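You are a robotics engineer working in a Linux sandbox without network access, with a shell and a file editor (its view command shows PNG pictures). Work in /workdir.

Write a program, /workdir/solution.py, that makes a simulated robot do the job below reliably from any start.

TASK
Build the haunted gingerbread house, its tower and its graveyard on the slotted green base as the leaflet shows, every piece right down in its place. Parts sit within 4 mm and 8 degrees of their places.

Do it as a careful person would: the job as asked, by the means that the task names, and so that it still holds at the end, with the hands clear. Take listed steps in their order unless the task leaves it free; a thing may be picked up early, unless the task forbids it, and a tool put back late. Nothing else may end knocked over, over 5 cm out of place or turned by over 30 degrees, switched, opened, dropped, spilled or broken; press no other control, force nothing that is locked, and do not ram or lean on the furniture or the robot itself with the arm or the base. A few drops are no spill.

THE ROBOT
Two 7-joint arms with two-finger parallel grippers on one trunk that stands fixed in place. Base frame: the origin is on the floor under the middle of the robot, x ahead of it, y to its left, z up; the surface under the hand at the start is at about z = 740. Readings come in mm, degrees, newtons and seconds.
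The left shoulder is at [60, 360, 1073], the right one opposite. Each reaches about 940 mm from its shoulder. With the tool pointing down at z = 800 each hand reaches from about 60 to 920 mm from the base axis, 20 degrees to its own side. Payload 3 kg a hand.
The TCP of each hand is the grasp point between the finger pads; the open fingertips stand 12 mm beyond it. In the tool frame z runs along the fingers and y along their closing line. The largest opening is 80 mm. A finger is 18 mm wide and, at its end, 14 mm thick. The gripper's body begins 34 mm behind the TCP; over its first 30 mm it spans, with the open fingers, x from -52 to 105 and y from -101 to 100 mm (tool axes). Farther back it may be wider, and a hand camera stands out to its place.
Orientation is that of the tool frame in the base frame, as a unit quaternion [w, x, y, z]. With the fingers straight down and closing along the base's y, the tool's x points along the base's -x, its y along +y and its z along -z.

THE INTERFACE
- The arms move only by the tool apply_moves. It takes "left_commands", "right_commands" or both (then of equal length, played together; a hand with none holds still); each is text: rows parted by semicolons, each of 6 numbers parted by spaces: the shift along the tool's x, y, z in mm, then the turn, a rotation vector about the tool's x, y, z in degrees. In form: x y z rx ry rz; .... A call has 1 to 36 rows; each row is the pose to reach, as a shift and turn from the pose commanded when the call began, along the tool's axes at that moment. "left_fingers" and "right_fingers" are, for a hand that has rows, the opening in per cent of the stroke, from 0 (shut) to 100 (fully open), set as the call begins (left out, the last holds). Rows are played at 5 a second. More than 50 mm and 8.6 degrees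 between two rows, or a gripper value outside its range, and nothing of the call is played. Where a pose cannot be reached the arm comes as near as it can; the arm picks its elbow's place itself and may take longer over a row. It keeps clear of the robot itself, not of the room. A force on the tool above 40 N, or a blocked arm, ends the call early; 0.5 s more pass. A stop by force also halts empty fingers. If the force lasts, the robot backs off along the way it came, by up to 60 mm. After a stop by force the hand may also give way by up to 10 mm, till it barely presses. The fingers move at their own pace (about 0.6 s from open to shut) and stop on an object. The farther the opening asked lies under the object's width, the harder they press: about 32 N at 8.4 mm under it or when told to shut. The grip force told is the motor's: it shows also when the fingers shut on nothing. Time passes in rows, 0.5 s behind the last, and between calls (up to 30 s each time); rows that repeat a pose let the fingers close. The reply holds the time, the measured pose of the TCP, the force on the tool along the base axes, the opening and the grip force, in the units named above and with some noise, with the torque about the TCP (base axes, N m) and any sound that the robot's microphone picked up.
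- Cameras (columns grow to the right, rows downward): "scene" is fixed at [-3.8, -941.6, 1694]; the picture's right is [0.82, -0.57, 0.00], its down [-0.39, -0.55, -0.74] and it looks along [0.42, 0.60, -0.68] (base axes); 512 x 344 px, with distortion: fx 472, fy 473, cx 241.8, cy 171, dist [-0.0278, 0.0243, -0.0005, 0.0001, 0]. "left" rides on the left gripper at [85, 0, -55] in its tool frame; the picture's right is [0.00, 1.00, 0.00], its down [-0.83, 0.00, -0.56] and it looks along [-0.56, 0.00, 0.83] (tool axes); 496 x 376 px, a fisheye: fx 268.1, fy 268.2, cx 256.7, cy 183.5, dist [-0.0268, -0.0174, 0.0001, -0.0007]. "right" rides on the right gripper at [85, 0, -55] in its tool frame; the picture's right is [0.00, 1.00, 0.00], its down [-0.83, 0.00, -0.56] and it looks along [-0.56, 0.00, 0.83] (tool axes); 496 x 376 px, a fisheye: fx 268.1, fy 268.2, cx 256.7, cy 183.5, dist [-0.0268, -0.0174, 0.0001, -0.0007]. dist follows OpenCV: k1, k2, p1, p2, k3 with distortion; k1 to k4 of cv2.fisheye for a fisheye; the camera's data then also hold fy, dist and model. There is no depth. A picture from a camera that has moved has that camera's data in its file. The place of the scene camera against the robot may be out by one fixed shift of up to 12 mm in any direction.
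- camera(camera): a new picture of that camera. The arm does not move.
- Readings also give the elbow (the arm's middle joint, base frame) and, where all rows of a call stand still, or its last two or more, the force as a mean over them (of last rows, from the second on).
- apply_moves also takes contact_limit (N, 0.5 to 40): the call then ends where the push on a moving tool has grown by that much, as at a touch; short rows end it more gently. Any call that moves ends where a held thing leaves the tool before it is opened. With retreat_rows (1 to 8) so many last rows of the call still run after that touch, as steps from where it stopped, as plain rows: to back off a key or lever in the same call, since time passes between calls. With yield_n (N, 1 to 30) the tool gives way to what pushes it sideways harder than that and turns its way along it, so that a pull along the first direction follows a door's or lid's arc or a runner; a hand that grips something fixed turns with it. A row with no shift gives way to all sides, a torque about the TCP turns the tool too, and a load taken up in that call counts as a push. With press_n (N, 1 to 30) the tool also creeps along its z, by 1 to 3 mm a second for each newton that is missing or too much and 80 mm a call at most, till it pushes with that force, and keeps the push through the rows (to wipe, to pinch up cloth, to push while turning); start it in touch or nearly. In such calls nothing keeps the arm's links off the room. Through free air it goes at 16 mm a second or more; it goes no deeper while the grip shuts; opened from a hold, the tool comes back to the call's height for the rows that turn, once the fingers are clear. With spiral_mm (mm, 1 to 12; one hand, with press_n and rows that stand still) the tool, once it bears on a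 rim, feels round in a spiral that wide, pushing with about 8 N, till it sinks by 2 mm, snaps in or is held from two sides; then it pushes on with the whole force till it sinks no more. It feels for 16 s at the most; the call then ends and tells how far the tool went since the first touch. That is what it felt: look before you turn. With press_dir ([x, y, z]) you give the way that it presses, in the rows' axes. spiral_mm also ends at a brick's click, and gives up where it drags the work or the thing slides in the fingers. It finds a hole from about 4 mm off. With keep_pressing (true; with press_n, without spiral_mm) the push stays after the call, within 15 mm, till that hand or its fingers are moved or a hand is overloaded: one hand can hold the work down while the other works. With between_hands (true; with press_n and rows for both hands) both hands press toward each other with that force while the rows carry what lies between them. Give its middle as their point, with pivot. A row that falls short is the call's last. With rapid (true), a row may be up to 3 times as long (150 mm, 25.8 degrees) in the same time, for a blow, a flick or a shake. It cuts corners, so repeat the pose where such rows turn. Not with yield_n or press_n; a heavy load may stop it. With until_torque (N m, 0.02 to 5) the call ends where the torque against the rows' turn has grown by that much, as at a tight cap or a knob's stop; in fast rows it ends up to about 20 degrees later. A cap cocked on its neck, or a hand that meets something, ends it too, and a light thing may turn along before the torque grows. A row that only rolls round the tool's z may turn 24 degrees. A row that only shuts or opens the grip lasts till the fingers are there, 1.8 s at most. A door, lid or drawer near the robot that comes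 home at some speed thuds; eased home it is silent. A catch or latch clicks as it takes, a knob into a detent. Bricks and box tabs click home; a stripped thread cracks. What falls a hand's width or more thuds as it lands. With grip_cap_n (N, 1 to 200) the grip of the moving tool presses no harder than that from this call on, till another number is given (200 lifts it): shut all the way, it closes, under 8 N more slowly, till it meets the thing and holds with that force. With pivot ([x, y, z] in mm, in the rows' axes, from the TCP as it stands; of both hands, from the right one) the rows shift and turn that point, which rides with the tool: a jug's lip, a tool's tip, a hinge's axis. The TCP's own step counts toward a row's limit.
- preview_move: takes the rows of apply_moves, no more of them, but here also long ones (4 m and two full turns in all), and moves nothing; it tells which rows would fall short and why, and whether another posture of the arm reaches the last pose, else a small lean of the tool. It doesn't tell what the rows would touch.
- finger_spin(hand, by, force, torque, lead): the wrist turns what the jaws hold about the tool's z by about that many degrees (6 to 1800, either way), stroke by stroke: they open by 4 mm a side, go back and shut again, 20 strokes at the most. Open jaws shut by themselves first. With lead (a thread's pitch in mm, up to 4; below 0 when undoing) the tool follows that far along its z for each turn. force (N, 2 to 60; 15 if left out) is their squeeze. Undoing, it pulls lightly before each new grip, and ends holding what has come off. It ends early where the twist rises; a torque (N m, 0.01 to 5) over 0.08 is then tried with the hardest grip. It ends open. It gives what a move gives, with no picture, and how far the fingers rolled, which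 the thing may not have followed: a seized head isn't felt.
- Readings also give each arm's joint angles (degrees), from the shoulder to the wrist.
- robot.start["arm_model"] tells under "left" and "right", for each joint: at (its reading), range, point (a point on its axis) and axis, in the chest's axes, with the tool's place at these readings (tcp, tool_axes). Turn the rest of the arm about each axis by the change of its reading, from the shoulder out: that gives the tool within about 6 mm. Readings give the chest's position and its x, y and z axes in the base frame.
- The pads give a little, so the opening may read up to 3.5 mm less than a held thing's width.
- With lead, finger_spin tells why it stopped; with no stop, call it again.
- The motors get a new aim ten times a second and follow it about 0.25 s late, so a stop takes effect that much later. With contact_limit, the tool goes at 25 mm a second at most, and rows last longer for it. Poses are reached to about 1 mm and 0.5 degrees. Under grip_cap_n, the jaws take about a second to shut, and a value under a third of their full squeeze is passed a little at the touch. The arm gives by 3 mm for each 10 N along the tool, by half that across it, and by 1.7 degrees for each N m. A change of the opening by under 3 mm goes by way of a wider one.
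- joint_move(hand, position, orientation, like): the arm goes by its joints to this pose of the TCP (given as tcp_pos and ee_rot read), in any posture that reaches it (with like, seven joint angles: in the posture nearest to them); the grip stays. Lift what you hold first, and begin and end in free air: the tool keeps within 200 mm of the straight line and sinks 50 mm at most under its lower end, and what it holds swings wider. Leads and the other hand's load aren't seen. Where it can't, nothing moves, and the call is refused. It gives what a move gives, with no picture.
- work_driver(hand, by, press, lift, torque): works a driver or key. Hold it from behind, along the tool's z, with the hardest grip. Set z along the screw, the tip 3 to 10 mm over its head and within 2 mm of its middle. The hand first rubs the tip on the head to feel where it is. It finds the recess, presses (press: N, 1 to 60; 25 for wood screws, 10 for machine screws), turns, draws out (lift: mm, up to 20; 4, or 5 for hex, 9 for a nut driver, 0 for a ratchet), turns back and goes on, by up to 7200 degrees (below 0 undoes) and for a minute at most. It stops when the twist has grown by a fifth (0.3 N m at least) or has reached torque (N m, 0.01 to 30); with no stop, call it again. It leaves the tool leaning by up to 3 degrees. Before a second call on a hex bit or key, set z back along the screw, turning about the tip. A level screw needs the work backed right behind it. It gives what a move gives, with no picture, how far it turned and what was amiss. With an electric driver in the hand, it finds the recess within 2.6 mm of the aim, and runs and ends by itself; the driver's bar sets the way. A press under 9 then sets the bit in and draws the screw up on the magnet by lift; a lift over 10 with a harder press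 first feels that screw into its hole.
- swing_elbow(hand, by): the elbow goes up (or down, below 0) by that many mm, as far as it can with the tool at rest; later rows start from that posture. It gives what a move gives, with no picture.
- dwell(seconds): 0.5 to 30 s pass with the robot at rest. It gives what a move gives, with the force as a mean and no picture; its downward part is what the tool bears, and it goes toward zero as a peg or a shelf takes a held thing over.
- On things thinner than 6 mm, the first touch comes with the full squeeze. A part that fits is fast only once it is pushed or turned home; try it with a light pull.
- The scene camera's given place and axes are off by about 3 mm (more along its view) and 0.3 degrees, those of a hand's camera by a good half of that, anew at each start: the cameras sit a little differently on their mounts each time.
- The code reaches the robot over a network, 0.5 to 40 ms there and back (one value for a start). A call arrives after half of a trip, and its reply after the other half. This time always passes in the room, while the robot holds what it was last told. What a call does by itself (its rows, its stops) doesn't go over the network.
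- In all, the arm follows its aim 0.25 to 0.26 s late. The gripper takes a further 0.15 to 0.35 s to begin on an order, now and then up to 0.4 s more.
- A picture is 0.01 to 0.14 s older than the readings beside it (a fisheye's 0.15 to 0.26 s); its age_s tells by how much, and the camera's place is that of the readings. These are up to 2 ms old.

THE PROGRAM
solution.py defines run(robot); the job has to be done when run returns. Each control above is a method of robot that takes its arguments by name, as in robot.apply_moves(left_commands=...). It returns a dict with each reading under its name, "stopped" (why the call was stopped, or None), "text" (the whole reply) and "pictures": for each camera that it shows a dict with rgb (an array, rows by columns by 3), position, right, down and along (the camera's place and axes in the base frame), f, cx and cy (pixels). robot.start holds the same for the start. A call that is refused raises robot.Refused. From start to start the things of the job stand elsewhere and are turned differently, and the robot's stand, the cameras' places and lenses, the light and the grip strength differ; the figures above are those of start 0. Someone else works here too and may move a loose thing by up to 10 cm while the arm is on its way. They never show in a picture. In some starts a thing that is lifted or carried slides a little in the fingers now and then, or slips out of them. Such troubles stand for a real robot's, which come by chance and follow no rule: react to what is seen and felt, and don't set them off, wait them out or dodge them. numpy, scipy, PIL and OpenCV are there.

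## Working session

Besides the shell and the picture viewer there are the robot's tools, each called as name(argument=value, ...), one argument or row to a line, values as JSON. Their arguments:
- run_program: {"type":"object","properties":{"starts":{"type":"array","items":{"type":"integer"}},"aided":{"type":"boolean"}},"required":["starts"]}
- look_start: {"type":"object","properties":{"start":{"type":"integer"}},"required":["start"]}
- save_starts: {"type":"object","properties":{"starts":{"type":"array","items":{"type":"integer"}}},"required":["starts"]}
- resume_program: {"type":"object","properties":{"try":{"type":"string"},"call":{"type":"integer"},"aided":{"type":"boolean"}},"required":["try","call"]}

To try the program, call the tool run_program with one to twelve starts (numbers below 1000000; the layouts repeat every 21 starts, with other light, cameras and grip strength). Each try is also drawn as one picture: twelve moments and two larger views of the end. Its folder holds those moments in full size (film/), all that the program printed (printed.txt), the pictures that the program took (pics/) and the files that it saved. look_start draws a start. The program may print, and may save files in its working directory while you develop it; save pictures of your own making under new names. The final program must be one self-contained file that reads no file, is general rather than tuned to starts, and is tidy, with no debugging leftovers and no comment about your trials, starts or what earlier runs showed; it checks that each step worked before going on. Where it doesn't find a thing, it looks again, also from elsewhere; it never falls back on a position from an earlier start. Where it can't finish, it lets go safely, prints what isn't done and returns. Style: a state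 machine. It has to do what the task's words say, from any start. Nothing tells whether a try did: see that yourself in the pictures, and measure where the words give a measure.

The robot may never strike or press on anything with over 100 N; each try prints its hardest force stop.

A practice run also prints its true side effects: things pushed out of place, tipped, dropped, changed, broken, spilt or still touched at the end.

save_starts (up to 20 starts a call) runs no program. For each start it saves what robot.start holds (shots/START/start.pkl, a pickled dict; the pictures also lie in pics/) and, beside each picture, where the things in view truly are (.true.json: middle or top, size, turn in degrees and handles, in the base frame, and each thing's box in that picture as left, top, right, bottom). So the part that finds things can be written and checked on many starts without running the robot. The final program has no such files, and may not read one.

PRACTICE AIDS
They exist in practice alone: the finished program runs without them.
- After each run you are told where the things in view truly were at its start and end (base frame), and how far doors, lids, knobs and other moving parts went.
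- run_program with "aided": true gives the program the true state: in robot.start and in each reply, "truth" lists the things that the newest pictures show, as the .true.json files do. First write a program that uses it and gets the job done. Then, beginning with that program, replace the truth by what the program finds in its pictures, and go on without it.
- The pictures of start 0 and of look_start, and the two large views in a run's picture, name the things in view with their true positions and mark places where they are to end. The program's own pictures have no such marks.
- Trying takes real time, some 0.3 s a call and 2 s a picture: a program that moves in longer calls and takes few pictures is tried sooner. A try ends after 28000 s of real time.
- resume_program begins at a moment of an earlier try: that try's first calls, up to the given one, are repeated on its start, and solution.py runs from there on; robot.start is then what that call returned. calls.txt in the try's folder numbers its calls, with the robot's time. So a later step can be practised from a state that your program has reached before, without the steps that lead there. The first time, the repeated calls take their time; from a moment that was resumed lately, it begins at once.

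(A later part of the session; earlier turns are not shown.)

```bash
cd /workdir/dev; grep -n "wide drum\|sound\|left the tool" ../runs/032_start250/dbg.txt | cut -c1-170 | head -24; echo; grep -n "ghost" ../runs/032_start234/dbg.txt | cut -c1-150 | head -50
```

```text
18:    search wide drum p11 True ([772.0, -456.8, 760.7], 91, False) e0.67 n421 w0.89 faced 13.5
25:    search wide drum p14 True ([772.7, -454.7, 760.7], 91, False) e0.62 n709 w0.94 faced 31.9
112:    confirm wide drum p54 True [0.4, -0.8, 2.3, -1.3, -2.1, 1.5] e0.59 n417 w0.85 faced 18.0
192:[744s c397 p79 cpu1.1] plan wide drum right cost 3.3 w40 lean 48 -> base wide drum step 5
193:    confirm wide drum p80 True [-0.6, 1.7, -2.5, 2.7, 2.3, -0.9] e0.80 n365 w1.25 faced 36.5
196:      sound [('heard', 'thud')]
197:      stop: stopped in row 2 (right hand): the held thing left the tool; the comma F [0.3, -0.8, 0.3]  []
198:      sound [('heard', 'thud')]
200:!! carry: the right arm was stopped on its way: stopped in row 2 (right hand): the held thing left the tool; the commanded pose is now the measured one
202:    search wide drum p82 False None e0.11 n350 w-0.20 
218:    search wide drum p92 False None e0.11 n599 w0.09 
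219:    search wide drum p92 False None e0.11 n599 w0.09 
235:    search wide drum p101 False None e0.20 n370 w0.07 
236:    search wide drum p101 False None e0.20 n370 w0.07 
253:    search wide drum p111 False None e0.09 n576 w-0.03 
254:    search wide drum p111 False None e0.09 n576 w-0.03 
271:    search wide drum p121 False None e0.12 n642 w0.06 
272:    search wide drum p121 False None e0.12 n642 w0.06 
289:    search wide drum p130 False None e0.16 n409 w0.10 
290:    search wide drum p130 False None e0.16 n409 w0.10 
294:!! not done: step 5, wide drum

22:    search ghost p11 True ([644.6, -494.2, 755.4], 99, False) e0.60 n215 w0.81 
29:    search ghost p18 True ([645.3, -493.9, 755.2], 100, False) e0.53 n380 w0.77 
30:    confirm ghost p19 True [-0.3, 1.0, 0.2, -3.1, 1.3, -67.1] e0.42 n355 w0.73 faced 0.3
31:    confirm ghost p20 True [-0.3, -0.2, -0.0, 1.0, 1.3, 1.2] e0.52 n548 w0.91 faced 0.9
32:    confirm ghost p21 True [-0.0, -0.1, -0.1, -0.3, 0.3, -2.3] e0.56 n723 w0.98 faced 1.4
162:    confirm ghost p66 True [0.9, -0.3, 1.5, -0.7, -1.0, 0.2] e0.53 n265 w0.77 faced 1.4
297:[1130s c606 p116 cpu8.9] plan ghost right cost 9.5 w29 lean 9 -> air ghost step 0
298:    confirm ghost p117 True [-0.2, -0.2, -1.8, 0.2, 1.1, 0.5] e0.70 n262 w0.76 faced 1.4
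300:!! pick: the fingers met something at the ghost
302:    search ghost p119 True ([644.7, -495.1, 754.7], 98, False) e0.54 n208 w0.82 faced 0.3
303:    search ghost p120 True ([644.6, -494.5, 754.6], 98, False) e0.52 n382 w0.87 faced 0.3
304:    confirm ghost p121 True [0.1, -0.3, -0.5, -0.8, -0.7, -34.3] e0.53 n379 w0.90 faced 0.7
305:    confirm ghost p122 True [0.1, -0.0, 0.0, -0.2, -0.2, -1.5] e0.55 n571 w1.01 faced 1.4
307:[1213s c638 p122 cpu6.2] plan ghost right cost 10.3 w29 lean 22 -> air ghost step 0
308:    confirm ghost p123 True [-0.1, -0.2, -1.0, -0.3, -0.5, 0.1] e0.76 n260 w0.89 faced 1.4
310:!! pick: the fingers met something at the ghost
312:    search ghost p125 True ([644.9, -494.7, 754.6], 98, False) e0.50 n209 w0.79 faced 0.4
313:    search ghost p126 True ([644.8, -493.9, 754.7], 98, False) e0.51 n397 w0.87 faced 0.3
314:    confirm ghost p127 True [-0.1, -0.2, -0.2, -0.1, -0.1, -33.0] e0.52 n368 w0.88 faced 0.6
315:    confirm ghost p128 True [0.1, 0.0, 0.1, -0.5, -0.7, -1.4] e0.55 n573 w1.00 faced 1.3
317:[1281s c666 p128 cpu6.3] plan ghost right cost 11.8 w29 lean 22 -> air ghost step 0
318:    confirm ghost p129 True [0.2, -0.3, -1.0, 0.1, 0.2, -0.0] e0.77 n261 w0.90 faced 1.3
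320:!! pick: the fingers met something at the ghost
322:    search ghost p131 True ([644.7, -494.7, 754.6], 98, False) e0.50 n209 w0.79 faced 0.3
323:    search ghost p132 True ([644.8, -493.9, 754.6], 98, False) e0.50 n381 w0.85 faced 0.3
324:    confirm ghost p133 True [0.1, -0.3, -0.4, -0.3, -0.3, -32.9] e0.54 n369 w0.91 faced 0.6
325:    confirm ghost p134 True [-0.0, 0.1, 0.2, -0.4, -0.5, -1.4] e0.55 n574 w0.99 faced 1.3
327:[1352s c694 p134 cpu6.0] plan ghost right cost 12.8 w28 lean 22 -> air ghost step 0
328:    confirm ghost p135 True [-0.1, -0.1, -0.7, 0.2, 0.4, -0.1] e0.76 n257 w0.88 faced 1.3
333:    measure_load ghost p137 True [-0.0, -1.0, 0.8, -1.8, -0.1, 0.1] e0.63 n319  faced 1.3
338:    measure_load ghost p139 True [1.0, -0.6, 2.9, -0.7, -0.0, 0.1] e0.77 n220  faced 1.3
344:    measure_seat ghost p141 True [-0.6, 0.2, -0.6, -1.0, -0.3, 0.0] e0.70 n236 w0.92 faced 1.3
345:    confirm ghost p142 True [1.1, 0.2, 0.0, 0.4, 0.3, -4.5] e0.68 n155 w0.77 faced 1.8
467:final [('side wall', [728.0, -25.0, 792.0]), ('side wall', [729.0, -108.0, 792.0]), ('window gable', [764.0, -66.0, 816.0]), ('door gable', [693.0
```

```bash
cd /workdir; ls; ls dev dev/src; wc dev/src/*; ls tries 2>/dev/null | tail -20
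```

```text
dev
pics
runs
shots
solution.py
start0
dev:
a.png
b.png
basemap.py
bench.py
build.py
c.png
c1.py
c2.py
cal.py
cam.py
cases.py
col1.py
col2.py
data.py
dg.sh
dg2.sh
dims.py
drops.py
e.py
e1.py
e2.py
e3.py
ed.py
exp1.py
exp2.py
face.py
fb.py
fb2.py
fb3.py
feas.py
gb.py
gm.py
held.py
ho_test.py
hooks.py
lab.py
lab1.npy
lay.py
lay2.py
lb.py
leaf.py
mc.py
mc1.out
mc2.out
mk.py
ml.py
mv.py
nw.py
o1.txt
o2.txt
p1.py
p2.py
p2m.out
p2m.py
p3.py
p4.py
pal.pkl
pal.py
pal2.py
probe.py
probe2.py
probe3.py
probe4.py
q1.py
res.py
roof.py
rp.py
rt.py
s1.py
s2.py
s3.py
s4.py
s4a.out
s4b.out
sheet.py
sheet_left0.png
sheet_left1.png
sheet_right0.png
sheet_right1.png
sheet_scene0.png
sheet_scene1.png
snap.py
sol.py
sol_keep.py
src
src_020
src_021
src_022
src_023
src_026
src_029
src_032
t.py
t1.py
t2.py
t3.py
t4.py
t5.py
t6.py
top.py
track.py
tw.py
unroll.py
unused.py
v1.py
v2.py
why.py
worlds
x1.py
x2.py

dev/src:
10_geom.py
20_kit.py
30_arm.py
40_world.py
45_plan.py
50_body.py
60_view.py
70_search.py
80_eyes.py
90_builder.py
   236   1219   9578 dev/src/10_geom.py
   240   1740  12048 dev/src/20_kit.py
   209   1629  11942 dev/src/30_arm.py
   278   1661  14104 dev/src/40_world.py
   355   2474  20709 dev/src/45_plan.py
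   223   1207  11512 dev/src/50_body.py
   364   2369  19460 dev/src/60_view.py
   299   2038  16995 dev/src/70_search.py
   289   1923  16266 dev/src/80_eyes.py
   403   2037  19595 dev/src/90_builder.py
  2896  18297 152209 total
```

```bash
cd /workdir; cat dev/src/10_geom.py dev/src/20_kit.py
```

```text
"""Builds the haunted gingerbread house on its slotted base, in the order of the leaflet.

Every part is modelled as a few convex solids. The models are fitted to the hand cameras'
pictures, grasps are chosen against them, and a state machine (class Builder) takes each part
from where it is seen to its place. Lengths are in mm, angles in degrees, poses are 4x4 matrices.
"""
from collections import Counter
from copy import deepcopy
from dataclasses import dataclass, field, replace
from enum import Enum, auto
from functools import cache, cached_property, lru_cache, partial
from itertools import product, takewhile

import cv2
import numpy as np
from scipy.ndimage import grey_opening
from scipy.sparse.csgraph import dijkstra
from scipy.spatial import ConvexHull
from scipy.spatial.distance import cdist
from scipy.spatial.transform import Rotation

# ----------------------------------------------------------------------------------------------
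# Geometry
# ----------------------------------------------------------------------------------------------

UP = np.array([0.0, 0.0, 1.0])


def pose_of(place=(0, 0, 0), rotation=np.eye(3)):
    pose = np.eye(4)
    pose[:3, :3], pose[:3, 3] = rotation, place
    return pose


def shift(x=0.0, y=0.0, z=0.0):
    return pose_of((x, y, z))


def turn(x=0.0, y=0.0, z=0.0):
    """The turn by a rotation vector, as a pose."""
    return pose_of(rotation=Rotation.from_rotvec([x, y, z], degrees=True).as_matrix())


def inverse(pose):
    return np.linalg.inv(pose)


def carry(pose, points):
    """The points, given in the frame of the pose (or of each pose), in the frame outside it."""
    place = pose[:3, 3] if pose.ndim == 2 else pose[..., None, :3, 3]
    return points @ np.swapaxes(pose[..., :3, :3], -1, -2) + place


def unit(vectors):
    return vectors / np.maximum(np.linalg.norm(vectors, axis=-1, keepdims=True), 1e-9)


def dot(a, b):
    return (a * b).sum(-1)


def rotation_vector(rotation):
    return Rotation.from_matrix(rotation).as_rotvec(degrees=True)


def angle_between(a, b):
    return np.degrees(np.arccos(np.clip(dot(unit(a), unit(b)), -1, 1)))


def yaw_of(pose):
    return np.degrees(np.arctan2(pose[1, 0], pose[0, 0]))


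def apart(a, b):
    """The distance and the angle between two poses."""
    return np.linalg.norm(a[:3, 3] - b[:3, 3]), np.linalg.norm(rotation_vector(a[:3, :3].T @ b[:3, :3]))


def is_near(a, b, distance, angle):
    return all(np.less(apart(a, b), (distance, angle)))


def along_line(a, b, spacing):
    """Points spread evenly between a and b, and the length that each stands for."""
    length = np.linalg.norm(b - a)
    count = max(1, round(length / spacing))
    return a + np.outer((np.arange(count) + 0.5) / count, b - a), length / count


# A point on an edge: its direction, the normals of the two faces, and the way into the material.
EDGE = np.dtype([("at", float, 3), ("along", float, 3), ("one", float, 3), ("other", float, 3),
                 ("inward", float, 3), ("length", float), ("colour", int)])
# A point on a face.
SPOT = np.dtype([("at", float, 3), ("normal", float, 3), ("area", float), ("colour", int)])


def edge_points(a, b, one, other, inward, colour, spacing):
    points, length = along_line(a, b, spacing)
    return [(p, unit(b - a), one, other, unit(inward), length, colour) for p in points]


class Solid:
    """A convex piece of one colour."""

    def __init__(self, corners, colour, spacing=3.5):
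        hull = ConvexHull(np.array(corners, float))
        self.colour, self.corners = colour, hull.points[hull.vertices]
        self.planes = np.unique(hull.equations.round(4), axis=0)
        edges, spots = [], []
        for i, triangle in enumerate(hull.simplices):
            normal = hull.equations[i, :3]
            for k, j in enumerate(hull.neighbors[i]):
                beside = hull.equations[j, :3]
                if j > i and normal @ beside < 0.9999:
                    a, b = hull.points[np.delete(triangle, k)]
                    edges += edge_points(a, b, normal, beside, -normal - beside, colour, spacing)
            a, b, c = hull.points[triangle]
            area = np.linalg.norm(np.cross(b - a, c - a)) / 2
            count = max(1, round(area / (1.6 * spacing) ** 2))
            for n in range(count):
                u, v = np.sqrt((n + 0.5) / count), (0.5 + 0.618 * n) % 1
                spots.append((a + u * (b - a + v * (c - b)), normal, area / count, colour))
        self.edges, self.spots = np.array(edges, EDGE), np.array(spots, SPOT)

    def outside(self, points):
        """How far the points lie outside the solid (below zero: inside)."""
        return (points @ self.planes[:, :3].T + self.planes[:, 3]).max(-1)

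    def entry(self, eye, rays):
        """How far each ray from the eye runs until it enters the solid (inf if it misses)."""
        slope = rays @ self.planes[:, :3].T
        reach = -(eye @ self.planes[:, :3].T + self.planes[:, 3]) / np.where(slope == 0, 1e-12, slope)
        enter = np.where(slope < 0, reach, 0).max(1)
        return np.where(enter < np.where(slope >= 0, reach, np.inf).min(1), enter, np.inf)


def block(x, y, z, colour, spacing=3.5):
    return Solid(list(product(x, y, z)), colour, spacing)


def square(width, z, colour):
    return block((-width / 2, width / 2), (-width / 2, width / 2), z, colour)


def plate(outline, thickness, colour):
    """A flat piece with this outline in x and z."""
    return Solid([(x, y, z) for x, z in outline for y in (-thickness / 2, thickness / 2)], colour)


def circle(radius, count=20):
    angles = np.linspace(0, 2 * np.pi, count, endpoint=False)
    return radius * np.column_stack([np.cos(angles), np.sin(angles)])


def lathe(profile, colour):
    """A round piece about z with this profile of radius and height."""
    return Solid([(x, y, z) for radius, z in profile for x, y in circle(radius)], colour)


def rectangle(width, depth):
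    return np.array([(-1, -1), (1, -1), (1, 1), (-1, 1)]) * (width / 2, depth / 2)


def slab(x, y, z, rounding, colour):
    """A level board with rounded corners."""
    ring = circle(rounding, 12)
    inner = product((x[0] + rounding, x[1] - rounding), (y[0] + rounding, y[1] - rounding))
    return Solid([(u, v, w) for corner in inner for u, v in ring + corner for w in z], colour, 9)


def rim(outline, middle, colour):
    """The edge points of a level outline that has this colour around it."""
    corners = np.column_stack([outline, np.zeros(len(outline))]) + middle
    edges = []
    for a, b in zip(corners, np.roll(corners, -1, 0)):
        edges += edge_points(a, b, UP, -UP, np.cross(b - a, UP), colour, 6.0)
    return np.array(edges, EDGE)


def piping(outline, colour):
    """The points of a raised line that runs round this outline in x and z on both faces of a panel."""
    edges = []
    for side in (-1, 1):
        corners, face = np.array([(x, 4 * side, z) for x, z in outline], float), np.array([0.0, side, 0])
        for a, b in zip(corners, np.roll(corners, -1, 0)):
            edges += edge_points(a, b, face, -face, np.cross(b - a, face) - face, colour, 4.5)
    return np.array(edges, EDGE)


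class Shape:
    """Convex solids that move as one, and rims drawn on them."""

    def __init__(self, solids, rims=()):
        self.solids = solids
        self.corners = np.concatenate([s.corners for s in solids])
        self.middle = (self.corners.min(0) + self.corners.max(0)) / 2
        self.radius = np.linalg.norm(self.corners - self.middle, axis=1).max()
        edges, spots = np.concatenate([s.edges for s in solids]), np.concatenate([s.spots for s in solids])
        self.spots = spots[self.outside(spots["at"] + 0.3 * spots["normal"]) > 0]
        self.edges = np.concatenate([edges, *rims])
        self.skin = np.concatenate([self.corners, edges["at"], self.spots["at"]])

    def outside(self, points):
        return np.min([s.outside(points) for s in self.solids], axis=0)

    def entry(self, pose, eye, rays):
        """How far each ray runs until it meets the shape at this pose."""
        eye, rays = carry(inverse(pose), eye), rays @ pose[:3, :3]
        reach = np.full(len(rays), np.inf)
        near = np.linalg.norm(np.cross(rays, self.middle - eye), axis=1) < self.radius
        if near.any():
            reach[near] = np.min([s.entry(eye, rays[near]) for s in self.solids], axis=0)
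        return reach

    def outline(self, pose, eye):
        """The edge points of the shape at this pose that the eye sees against something else."""
        eye, edges = carry(inverse(pose), eye), self.edges
        sight = unit(edges["at"] - eye)
        keep = dot(sight, edges["one"]) * dot(sight, edges["other"]) < 0
        edges, sight = edges[keep], sight[keep]
        outward = np.cross(sight, edges["along"])
        edges["length"] *= np.linalg.norm(outward, axis=1)
        outward = -unit(outward) * np.sign(dot(outward, edges["inward"]))[:, None]
        flat = dot(edges["one"], edges["other"]) < -0.999
        beside, reach = unit(edges["at"] + 0.7 * outward - eye), np.linalg.norm(edges["at"] - eye, axis=1)
        keep = np.ones(len(edges), bool)
        for solid in self.solids:
            met = solid.entry(eye, beside)
            hidden = np.where(edges["colour"] == solid.colour, met < np.inf, met < reach + 1)
            keep &= np.where(flat, met > reach - 6, ~hidden)
        edges = edges[keep]
        edges["at"], edges["along"] = carry(pose, edges["at"]), edges["along"] @ pose[:3, :3].T
        edges["inward"] = -outward[keep] @ pose[:3, :3].T
        return edges


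# ----------------------------------------------------------------------------------------------
# The kit. A part's frame has z up and its origin where the part's tab or peg meets its body.
# ----------------------------------------------------------------------------------------------

PALE, BLUE, WOOD, GREEN, BISCUIT, PURPLE, ORANGE, BRICK, STONE, LIQUORICE, YELLOW, BLACK, ICING = range(13)

TABLE_Z, RACK_Z, BASE_Z = 740.0, 764.5, 768.0
PEG, PANEL, PLAY = 9.5, 7.0, 1.0


@dataclass(eq=False)
class Kind:
    """A sort of part.
    holds: places for the pads, as (middle, heading of the closing line, its slant, cost).
    peg: the length of its tab, or the sort of its peg.
    sides: in how many headings it has the same form; faces: in how many it also looks the same.
    rests: the tilts at which it can rest. marks: spots of colour that tell how it is turned.
    flip: the turn end over end after which it has much the same outline, if there is one."""
    name: str
    shape: Shape
    holds: list
    peg: object = None
    sides: int = 2
    faces: int = 2
    rests: tuple = (0, 90)
    marks: np.ndarray = None
    flip: np.ndarray = None

    def twist(self, steps):
        return turn(z=360 * steps / self.sides)

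    def seatings(self, pose):
        """The poses that it may have in the socket for this pose: upright or, if it is a panel, leaning."""
        upright = shift(*pose[:3, 3]) @ turn(z=yaw_of(pose))
        return [upright @ turn(x=lean) for lean in ((0, -7.5, 7.5) if self.sides == 2 and self.peg else (0,))]

    def fits(self, peg):
        """Whether it can stand, on its shoulders, in the slot or hole that is made for this tab or peg."""
        if all(isinstance(length, (int, float)) for length in (peg, self.peg)):
            return self.peg <= peg < np.ptp(self.shape.corners[self.shape.corners[:, 2] < 1, 0])
        return peg is not None and peg == self.peg


ACROSS, ALONG, ROUND = 0, 90, 24


def tab(length, colour):
    return block((-length / 2, length / 2), (-PANEL / 2, PANEL / 2), (-PEG, 0), colour)


def round_peg(colour):
    return lathe([(6.0, -PEG), (6.9, 1 - PEG), (6.9, 0)], colour)


def marks(colour, *places):
    """Spots of this colour at these (place, normal)."""
    return np.array([(place, normal, 1, colour) for place, normal in places], SPOT)


def face_holds(*places):
    """Holds across a panel's thickness at these (x, z, cost) and at their mirror images."""
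    return [((side * x, 0, z), ACROSS, 0, cost) for x, z, cost in places for side in {1, -1 if x else 1}]


def middle_holds(heading, *places):
    """Holds on a part's axis at these (z, cost)."""
    return [((0, 0, z), heading, 0, cost) for z, cost in places]


TAB_HOLDS = middle_holds(ALONG, (-11, 2))


def gable(name, tab_length):
    wall = plate([(-45, 0), (45, 0), (45, 59.5), (0, 104.5), (-45, 59.5)], PANEL, BISCUIT)
    holds = face_holds((0, 84, 0), (0, 91, 0.2), (12, 76, 0.1), (23, 65, 0.1), (34, 52, 0.3), (34, 32, 0.5))
    icing = piping([(-42, 4), (42, 4), (42, 58), (0, 100), (-42, 58)], ICING)
    return Kind(name, Shape([wall, tab(tab_length, BISCUIT)], [icing]), holds + TAB_HOLDS, tab_length)


def side_wall():
    wall = block((-30.5, 30.5), (-PANEL / 2, PANEL / 2), (0, 58), BISCUIT)
    holds = face_holds((0, 47, 0), (0, 53, 0.2), (20, 48, 0.2), (23, 53, 0.4))
    holds += middle_holds(ALONG, (47, 0.2), (53, 0.3), (32, 0.2), (12, 0.6)) + TAB_HOLDS
    icing = piping([(-27.5, 4), (27.5, 4), (27.5, 55), (-27.5, 55)], ICING)
    return Kind("side wall", Shape([wall, tab(40, BISCUIT)], [icing]), holds, 40)


def fence():
    solids = [tab(56, STONE), block((-36.5, 36.5), (-PANEL / 2, PANEL / 2), (0, 7), STONE),
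              block((-36.5, 36.5), (-PANEL / 2, PANEL / 2), (14.5, 19), STONE)]
    solids += [plate([(x - 3.5, 7), (x + 3.5, 7), (x + 3.5, 23), (x, 28.5), (x - 3.5, 23)], PANEL, STONE)
               for x in range(-33, 34, 11)]
    holds = face_holds((0, 14, 0), (0, 20, 0.2), (11, 16, 0.1), (22, 16, 0.2), (27.5, 19, 0.4))
    return Kind("fence", Shape(solids), holds + middle_holds(ALONG, (15, 0.8), (19, 0.9), (6, 1)) + TAB_HOLDS, 56)


def gravestone():
    head = [(x, 22 + z) for x, z in circle(13, 16) if z > -1] + [(-13, 0), (13, 0)]
    holds = face_holds((0, 20, 0), (0, 27, 0.1), (6, 23, 0.2), (8, 27, 0.3))
    holds += middle_holds(ALONG, (18, 0.1), (25, 0.3), (5, 0.8))
    return Kind("gravestone", Shape([plate(head, PANEL, STONE), tab(16, STONE)]), holds, 16)


def tree():
    solids = [tab(21.5, LIQUORICE), block((-12.5, 12.5), (-PANEL / 2, PANEL / 2), (0, 6), LIQUORICE),
              plate([(-5, 6), (5, 6), (4.2, 79), (0, 82), (-4.2, 79)], PANEL, LIQUORICE)]
    for side in (-1, 1):
        for a, b, radius in (((0, 32), (18, 44), 3), ((18, 44), (20, 58), 3),
                             ((0, 62), (12, 73), 2.6), ((12, 73), (13.5, 87), 2.6)):
            ends = [(side * (x + u), z + v) for x, z in (a, b) for u, v in circle(radius, 8)]
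            solids.append(plate(ends, PANEL, LIQUORICE))
    holds = face_holds((0, 68, 0), (0, 75, 0.2), (0, 58, 0.2)) + middle_holds(ALONG, (81, 0.7), (55, 0.5), (47, 0.5), (18, 0.6), (-2, 1))
    return Kind("tree", Shape(solids), holds, 21.5)


def roof():
    slopes = [plate([(0, 51), (0, 58.2), (side * 58.2, 0), (side * 51, 0)], 91.5, PURPLE) for side in (-1, 1)]
    holds = middle_holds(ACROSS, (68, 0.1), (71, 0.2)) + middle_holds(ALONG, (63, 0), (67, 0.1))
    holds += [((45, y, 9.6), ALONG, 135, 3) for y in (-33, 0, 33)]
    return Kind("roof", Shape(slopes + [square(22, (48, 72.4), PURPLE)]), holds)


def drum(name, radius, height, window_z):
    body = lathe([(radius, 0), (radius, height)], BISCUIT)
    holds = middle_holds(ACROSS, (height - 22, 0), (height - 13, 0.05), (height - 6, 0.3), (7, 0.8))

    def around(headings, *heights):
        normals = [turn(z=heading)[:3, 0] for heading in headings]
        return [(radius * normal + z * UP, normal) for normal in normals for z in heights]

    across = [heading + 57 * aside / radius for heading in range(0, 360, 90) for aside in range(-4, 5, 2)]
    windows, ring = around(across, window_z - 5, window_z + 4), around(range(0, 360, 9), height - 1.3)
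    looks = np.concatenate([marks(YELLOW, *windows), marks(ICING, *ring)])
    return Kind(name, Shape([body, round_peg(BISCUIT)]), holds, "round", ROUND, 4, (0, 90, 180), looks,
                shift(z=height) @ turn(x=180))


def spire():
    solids = [lathe([(20.3, 0), (21.2, 5), (19.3, 11), (15, 18), (9.2, 26)], PURPLE),
              lathe([(9.2, 26), (0.8, 48.4)], PURPLE), round_peg(PURPLE)]
    return Kind("spire", Shape(solids), middle_holds(ACROSS, (7, 0), (11, 0.1), (1, 0.8)), "round", ROUND, ROUND, (0, 31, 116))


def chimney():
    cap = [(x, y, z) for width, z in ((21.6, 19.7), (21.6, 23), (19.6, 24.5)) for x, y in rectangle(width, width)]
    solids = [square(12, (-PEG, 0), BRICK), square(18, (0, 19.7), BRICK), Solid(cap, PALE)]
    return Kind("chimney", Shape(solids), middle_holds(ACROSS, (17, 0), (22, 0.1), (0, 0.8)), "square", 4, 4, (0, 84, 180))


def pumpkin():
    solids = [lathe([(8, 0), (12.7, 4), (14.3, 9), (14.2, 13), (12.4, 18), (7, 21)], ORANGE), round_peg(ORANGE),
              square(3.4, (20.5, 27), ORANGE)]
    holds = middle_holds(ACROSS, (12, 0), (15, 0.2), (6, 0.8))
    return Kind("pumpkin", Shape(solids), holds, "round", ROUND, ROUND, (0, 58, 145), marks(BLACK, ((0, 0, 23), UP)))


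def ghost():
    body = lathe([(14.4, 0), (13.2, 12), (11.7, 22), (9.8, 29), (7.4, 34), (4.4, 37), (1, 38.8)], PALE)
    holds = middle_holds(ACROSS, (13, 0), (19, 0.1), (24, 0.4), (4, 0.8))
    face = marks(BLACK, ((-4.3, -10.1, 27.3), (-0.4, -0.9, 0.2)), ((4.3, -10.1, 27.3), (0.4, -0.9, 0.2)),
                 ((0, -12.2, 20.3), (0, -1, 0.1)))
    return Kind("ghost", Shape([body, round_peg(PALE)]), holds, "round", ROUND, 1, (0, 98), face)


KINDS = {kind.name: kind for kind in (
    side_wall(), gable("window gable", 70), gable("door gable", 50), roof(), drum("wide drum", 20, 52, 22),
    drum("slim drum", 16, 40, 19), spire(), chimney(), pumpkin(), ghost(), tree(), gravestone(), fence())}


@dataclass(eq=False)
class Place:
    """Where a part may be put: its pose on the base, on the bench or on the part named. The leaflet's
    places have the number of their step and, once it is there, their part. Where there is no
    socket, the part just lies."""
    step: int
    kind: str
    pose: np.ndarray
    on: str = "base"
    socket: bool = True
    part: object = None

    def rests_on(self, other):
        return self.on == other.kind or (self.kind == "roof" and other.step < self.step)


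def leaflet_places():
    return [Place(2, "side wall", shift(16.5, 30) @ turn(z=90)), Place(2, "side wall", shift(-66.5, 30) @ turn(z=90)),
            Place(2, "window gable", shift(-25, 65)), Place(3, "door gable", shift(-25, -5)),
            Place(4, "roof", shift(-25, 30, 53.2)),
            Place(5, "wide drum", shift(72, 42)), Place(5, "slim drum", shift(z=52), "wide drum"),
            Place(6, "spire", shift(z=40), "slim drum"), Place(6, "chimney", shift(z=72.6), "roof"),
            Place(7, "pumpkin", shift(-66, -40)), Place(7, "ghost", shift(-108, -34)),
            Place(7, "tree", shift(-110, 40)),
            Place(8, "gravestone", shift(32, -36)), Place(8, "gravestone", shift(70, -36)),
            Place(8, "gravestone", shift(108, -36)),
            Place(9, "fence", shift(-90, -76)), Place(9, "fence", shift(70, -76))]


def base_shape():
    """The green base, with its origin in the middle of its top."""
    slots = [(-25, 65, 70, PANEL), (-25, -5, 50, PANEL), (-66.5, 30, PANEL, 40), (16.5, 30, PANEL, 40),
             (-110, 40, 22, PANEL), (32, -36, 16, PANEL), (70, -36, 16, PANEL), (108, -36, 16, PANEL),
             (-90, -76, 56, PANEL), (70, -76, 56, PANEL)]
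    rims = [rim(rectangle(w + PLAY, d + PLAY), (x, y, 0), GREEN) for x, y, w, d in slots]
    rims += [rim(circle(7.7, 12), (x, y, 0), GREEN) for x, y in ((72, 42), (-108, -34), (-66, -40))]
    rims += [rim(rectangle(23.1, 10.6), (-25 + 2 * (-1) ** n, -20 - 15 * n, 0.6), GREEN) for n in range(5)]
    return Shape([slab((-142, 142), (-92, 92), (-16, 0), 8, GREEN)], rims)


# The bench is the mat with its two racks; its origin is the mat's middle, level with the racks' tops.
RACK_SLOTS = [("window gable", -215, 100), ("tree", -320, 100), ("door gable", -215, 10), ("side wall", -320, 10),
              ("side wall", -215, -45), ("fence", -320, -45), ("fence", -215, -100),
              ("gravestone", 195, -112), ("gravestone", 253, -112), ("gravestone", 311, -112)]
RACK_HOLES = [("wide drum", 195, 0), ("slim drum", 265, 0), ("spire", 335, 0), ("pumpkin", 195, -60), ("ghost", 265, -60),
              ("chimney", 335, -60)]


def bench_shape():
    slabs = [slab((-387, 387), (-162, 162), (-24.5, -12.5), 5, BLUE),
             slab((-365, -164), (-122, 122), (-12.5, 0), 6, WOOD), slab((165, 365), (-130, 30), (-12.5, 0), 6, WOOD)]
    return Shape(slabs, [rim(rectangle(13, 13) if name == "chimney" else circle(7.7, 12), (x, y, 0), WOOD)
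                         for name, x, y in RACK_HOLES])


def leaflet_shape():
    """The leaning sheet and its green view from above, with the origin in the middle of its foot."""
    lean = shift(z=2) @ turn(x=-28.5)
    boxes = ((((-210, 210), (0, 3), (0, 299)), PALE), (((73, 179), (-1.5, 0), (12, 80)), GREEN),
             (((95, 137), (-2, -1.5), (41, 74)), PURPLE))
    return Shape([Solid(carry(lean, np.array(list(product(*box)), float)), colour, 9) for box, colour in boxes])


BASE, BENCH, LEAFLET = base_shape(), bench_shape(), leaflet_shape()
PATH = Shape([block((-39, -11), (-86, -14), (0, 0.6), PALE, 100)])
# The part of the table that is searched and the drop before it, in the bench's frame, and what the leaflet covers, in its own.
TABLE_TOP = block((-560, 560), (-205, 260), (-200, 200), PALE, 900)
BRINK = Shape([block((-1500, 1500), (-1500, -205), (-26, -25), PALE, 900)])
LEAFLET_SHADE = block((-210, 210), (0, 400), (-50, 400), PALE, 900)
```

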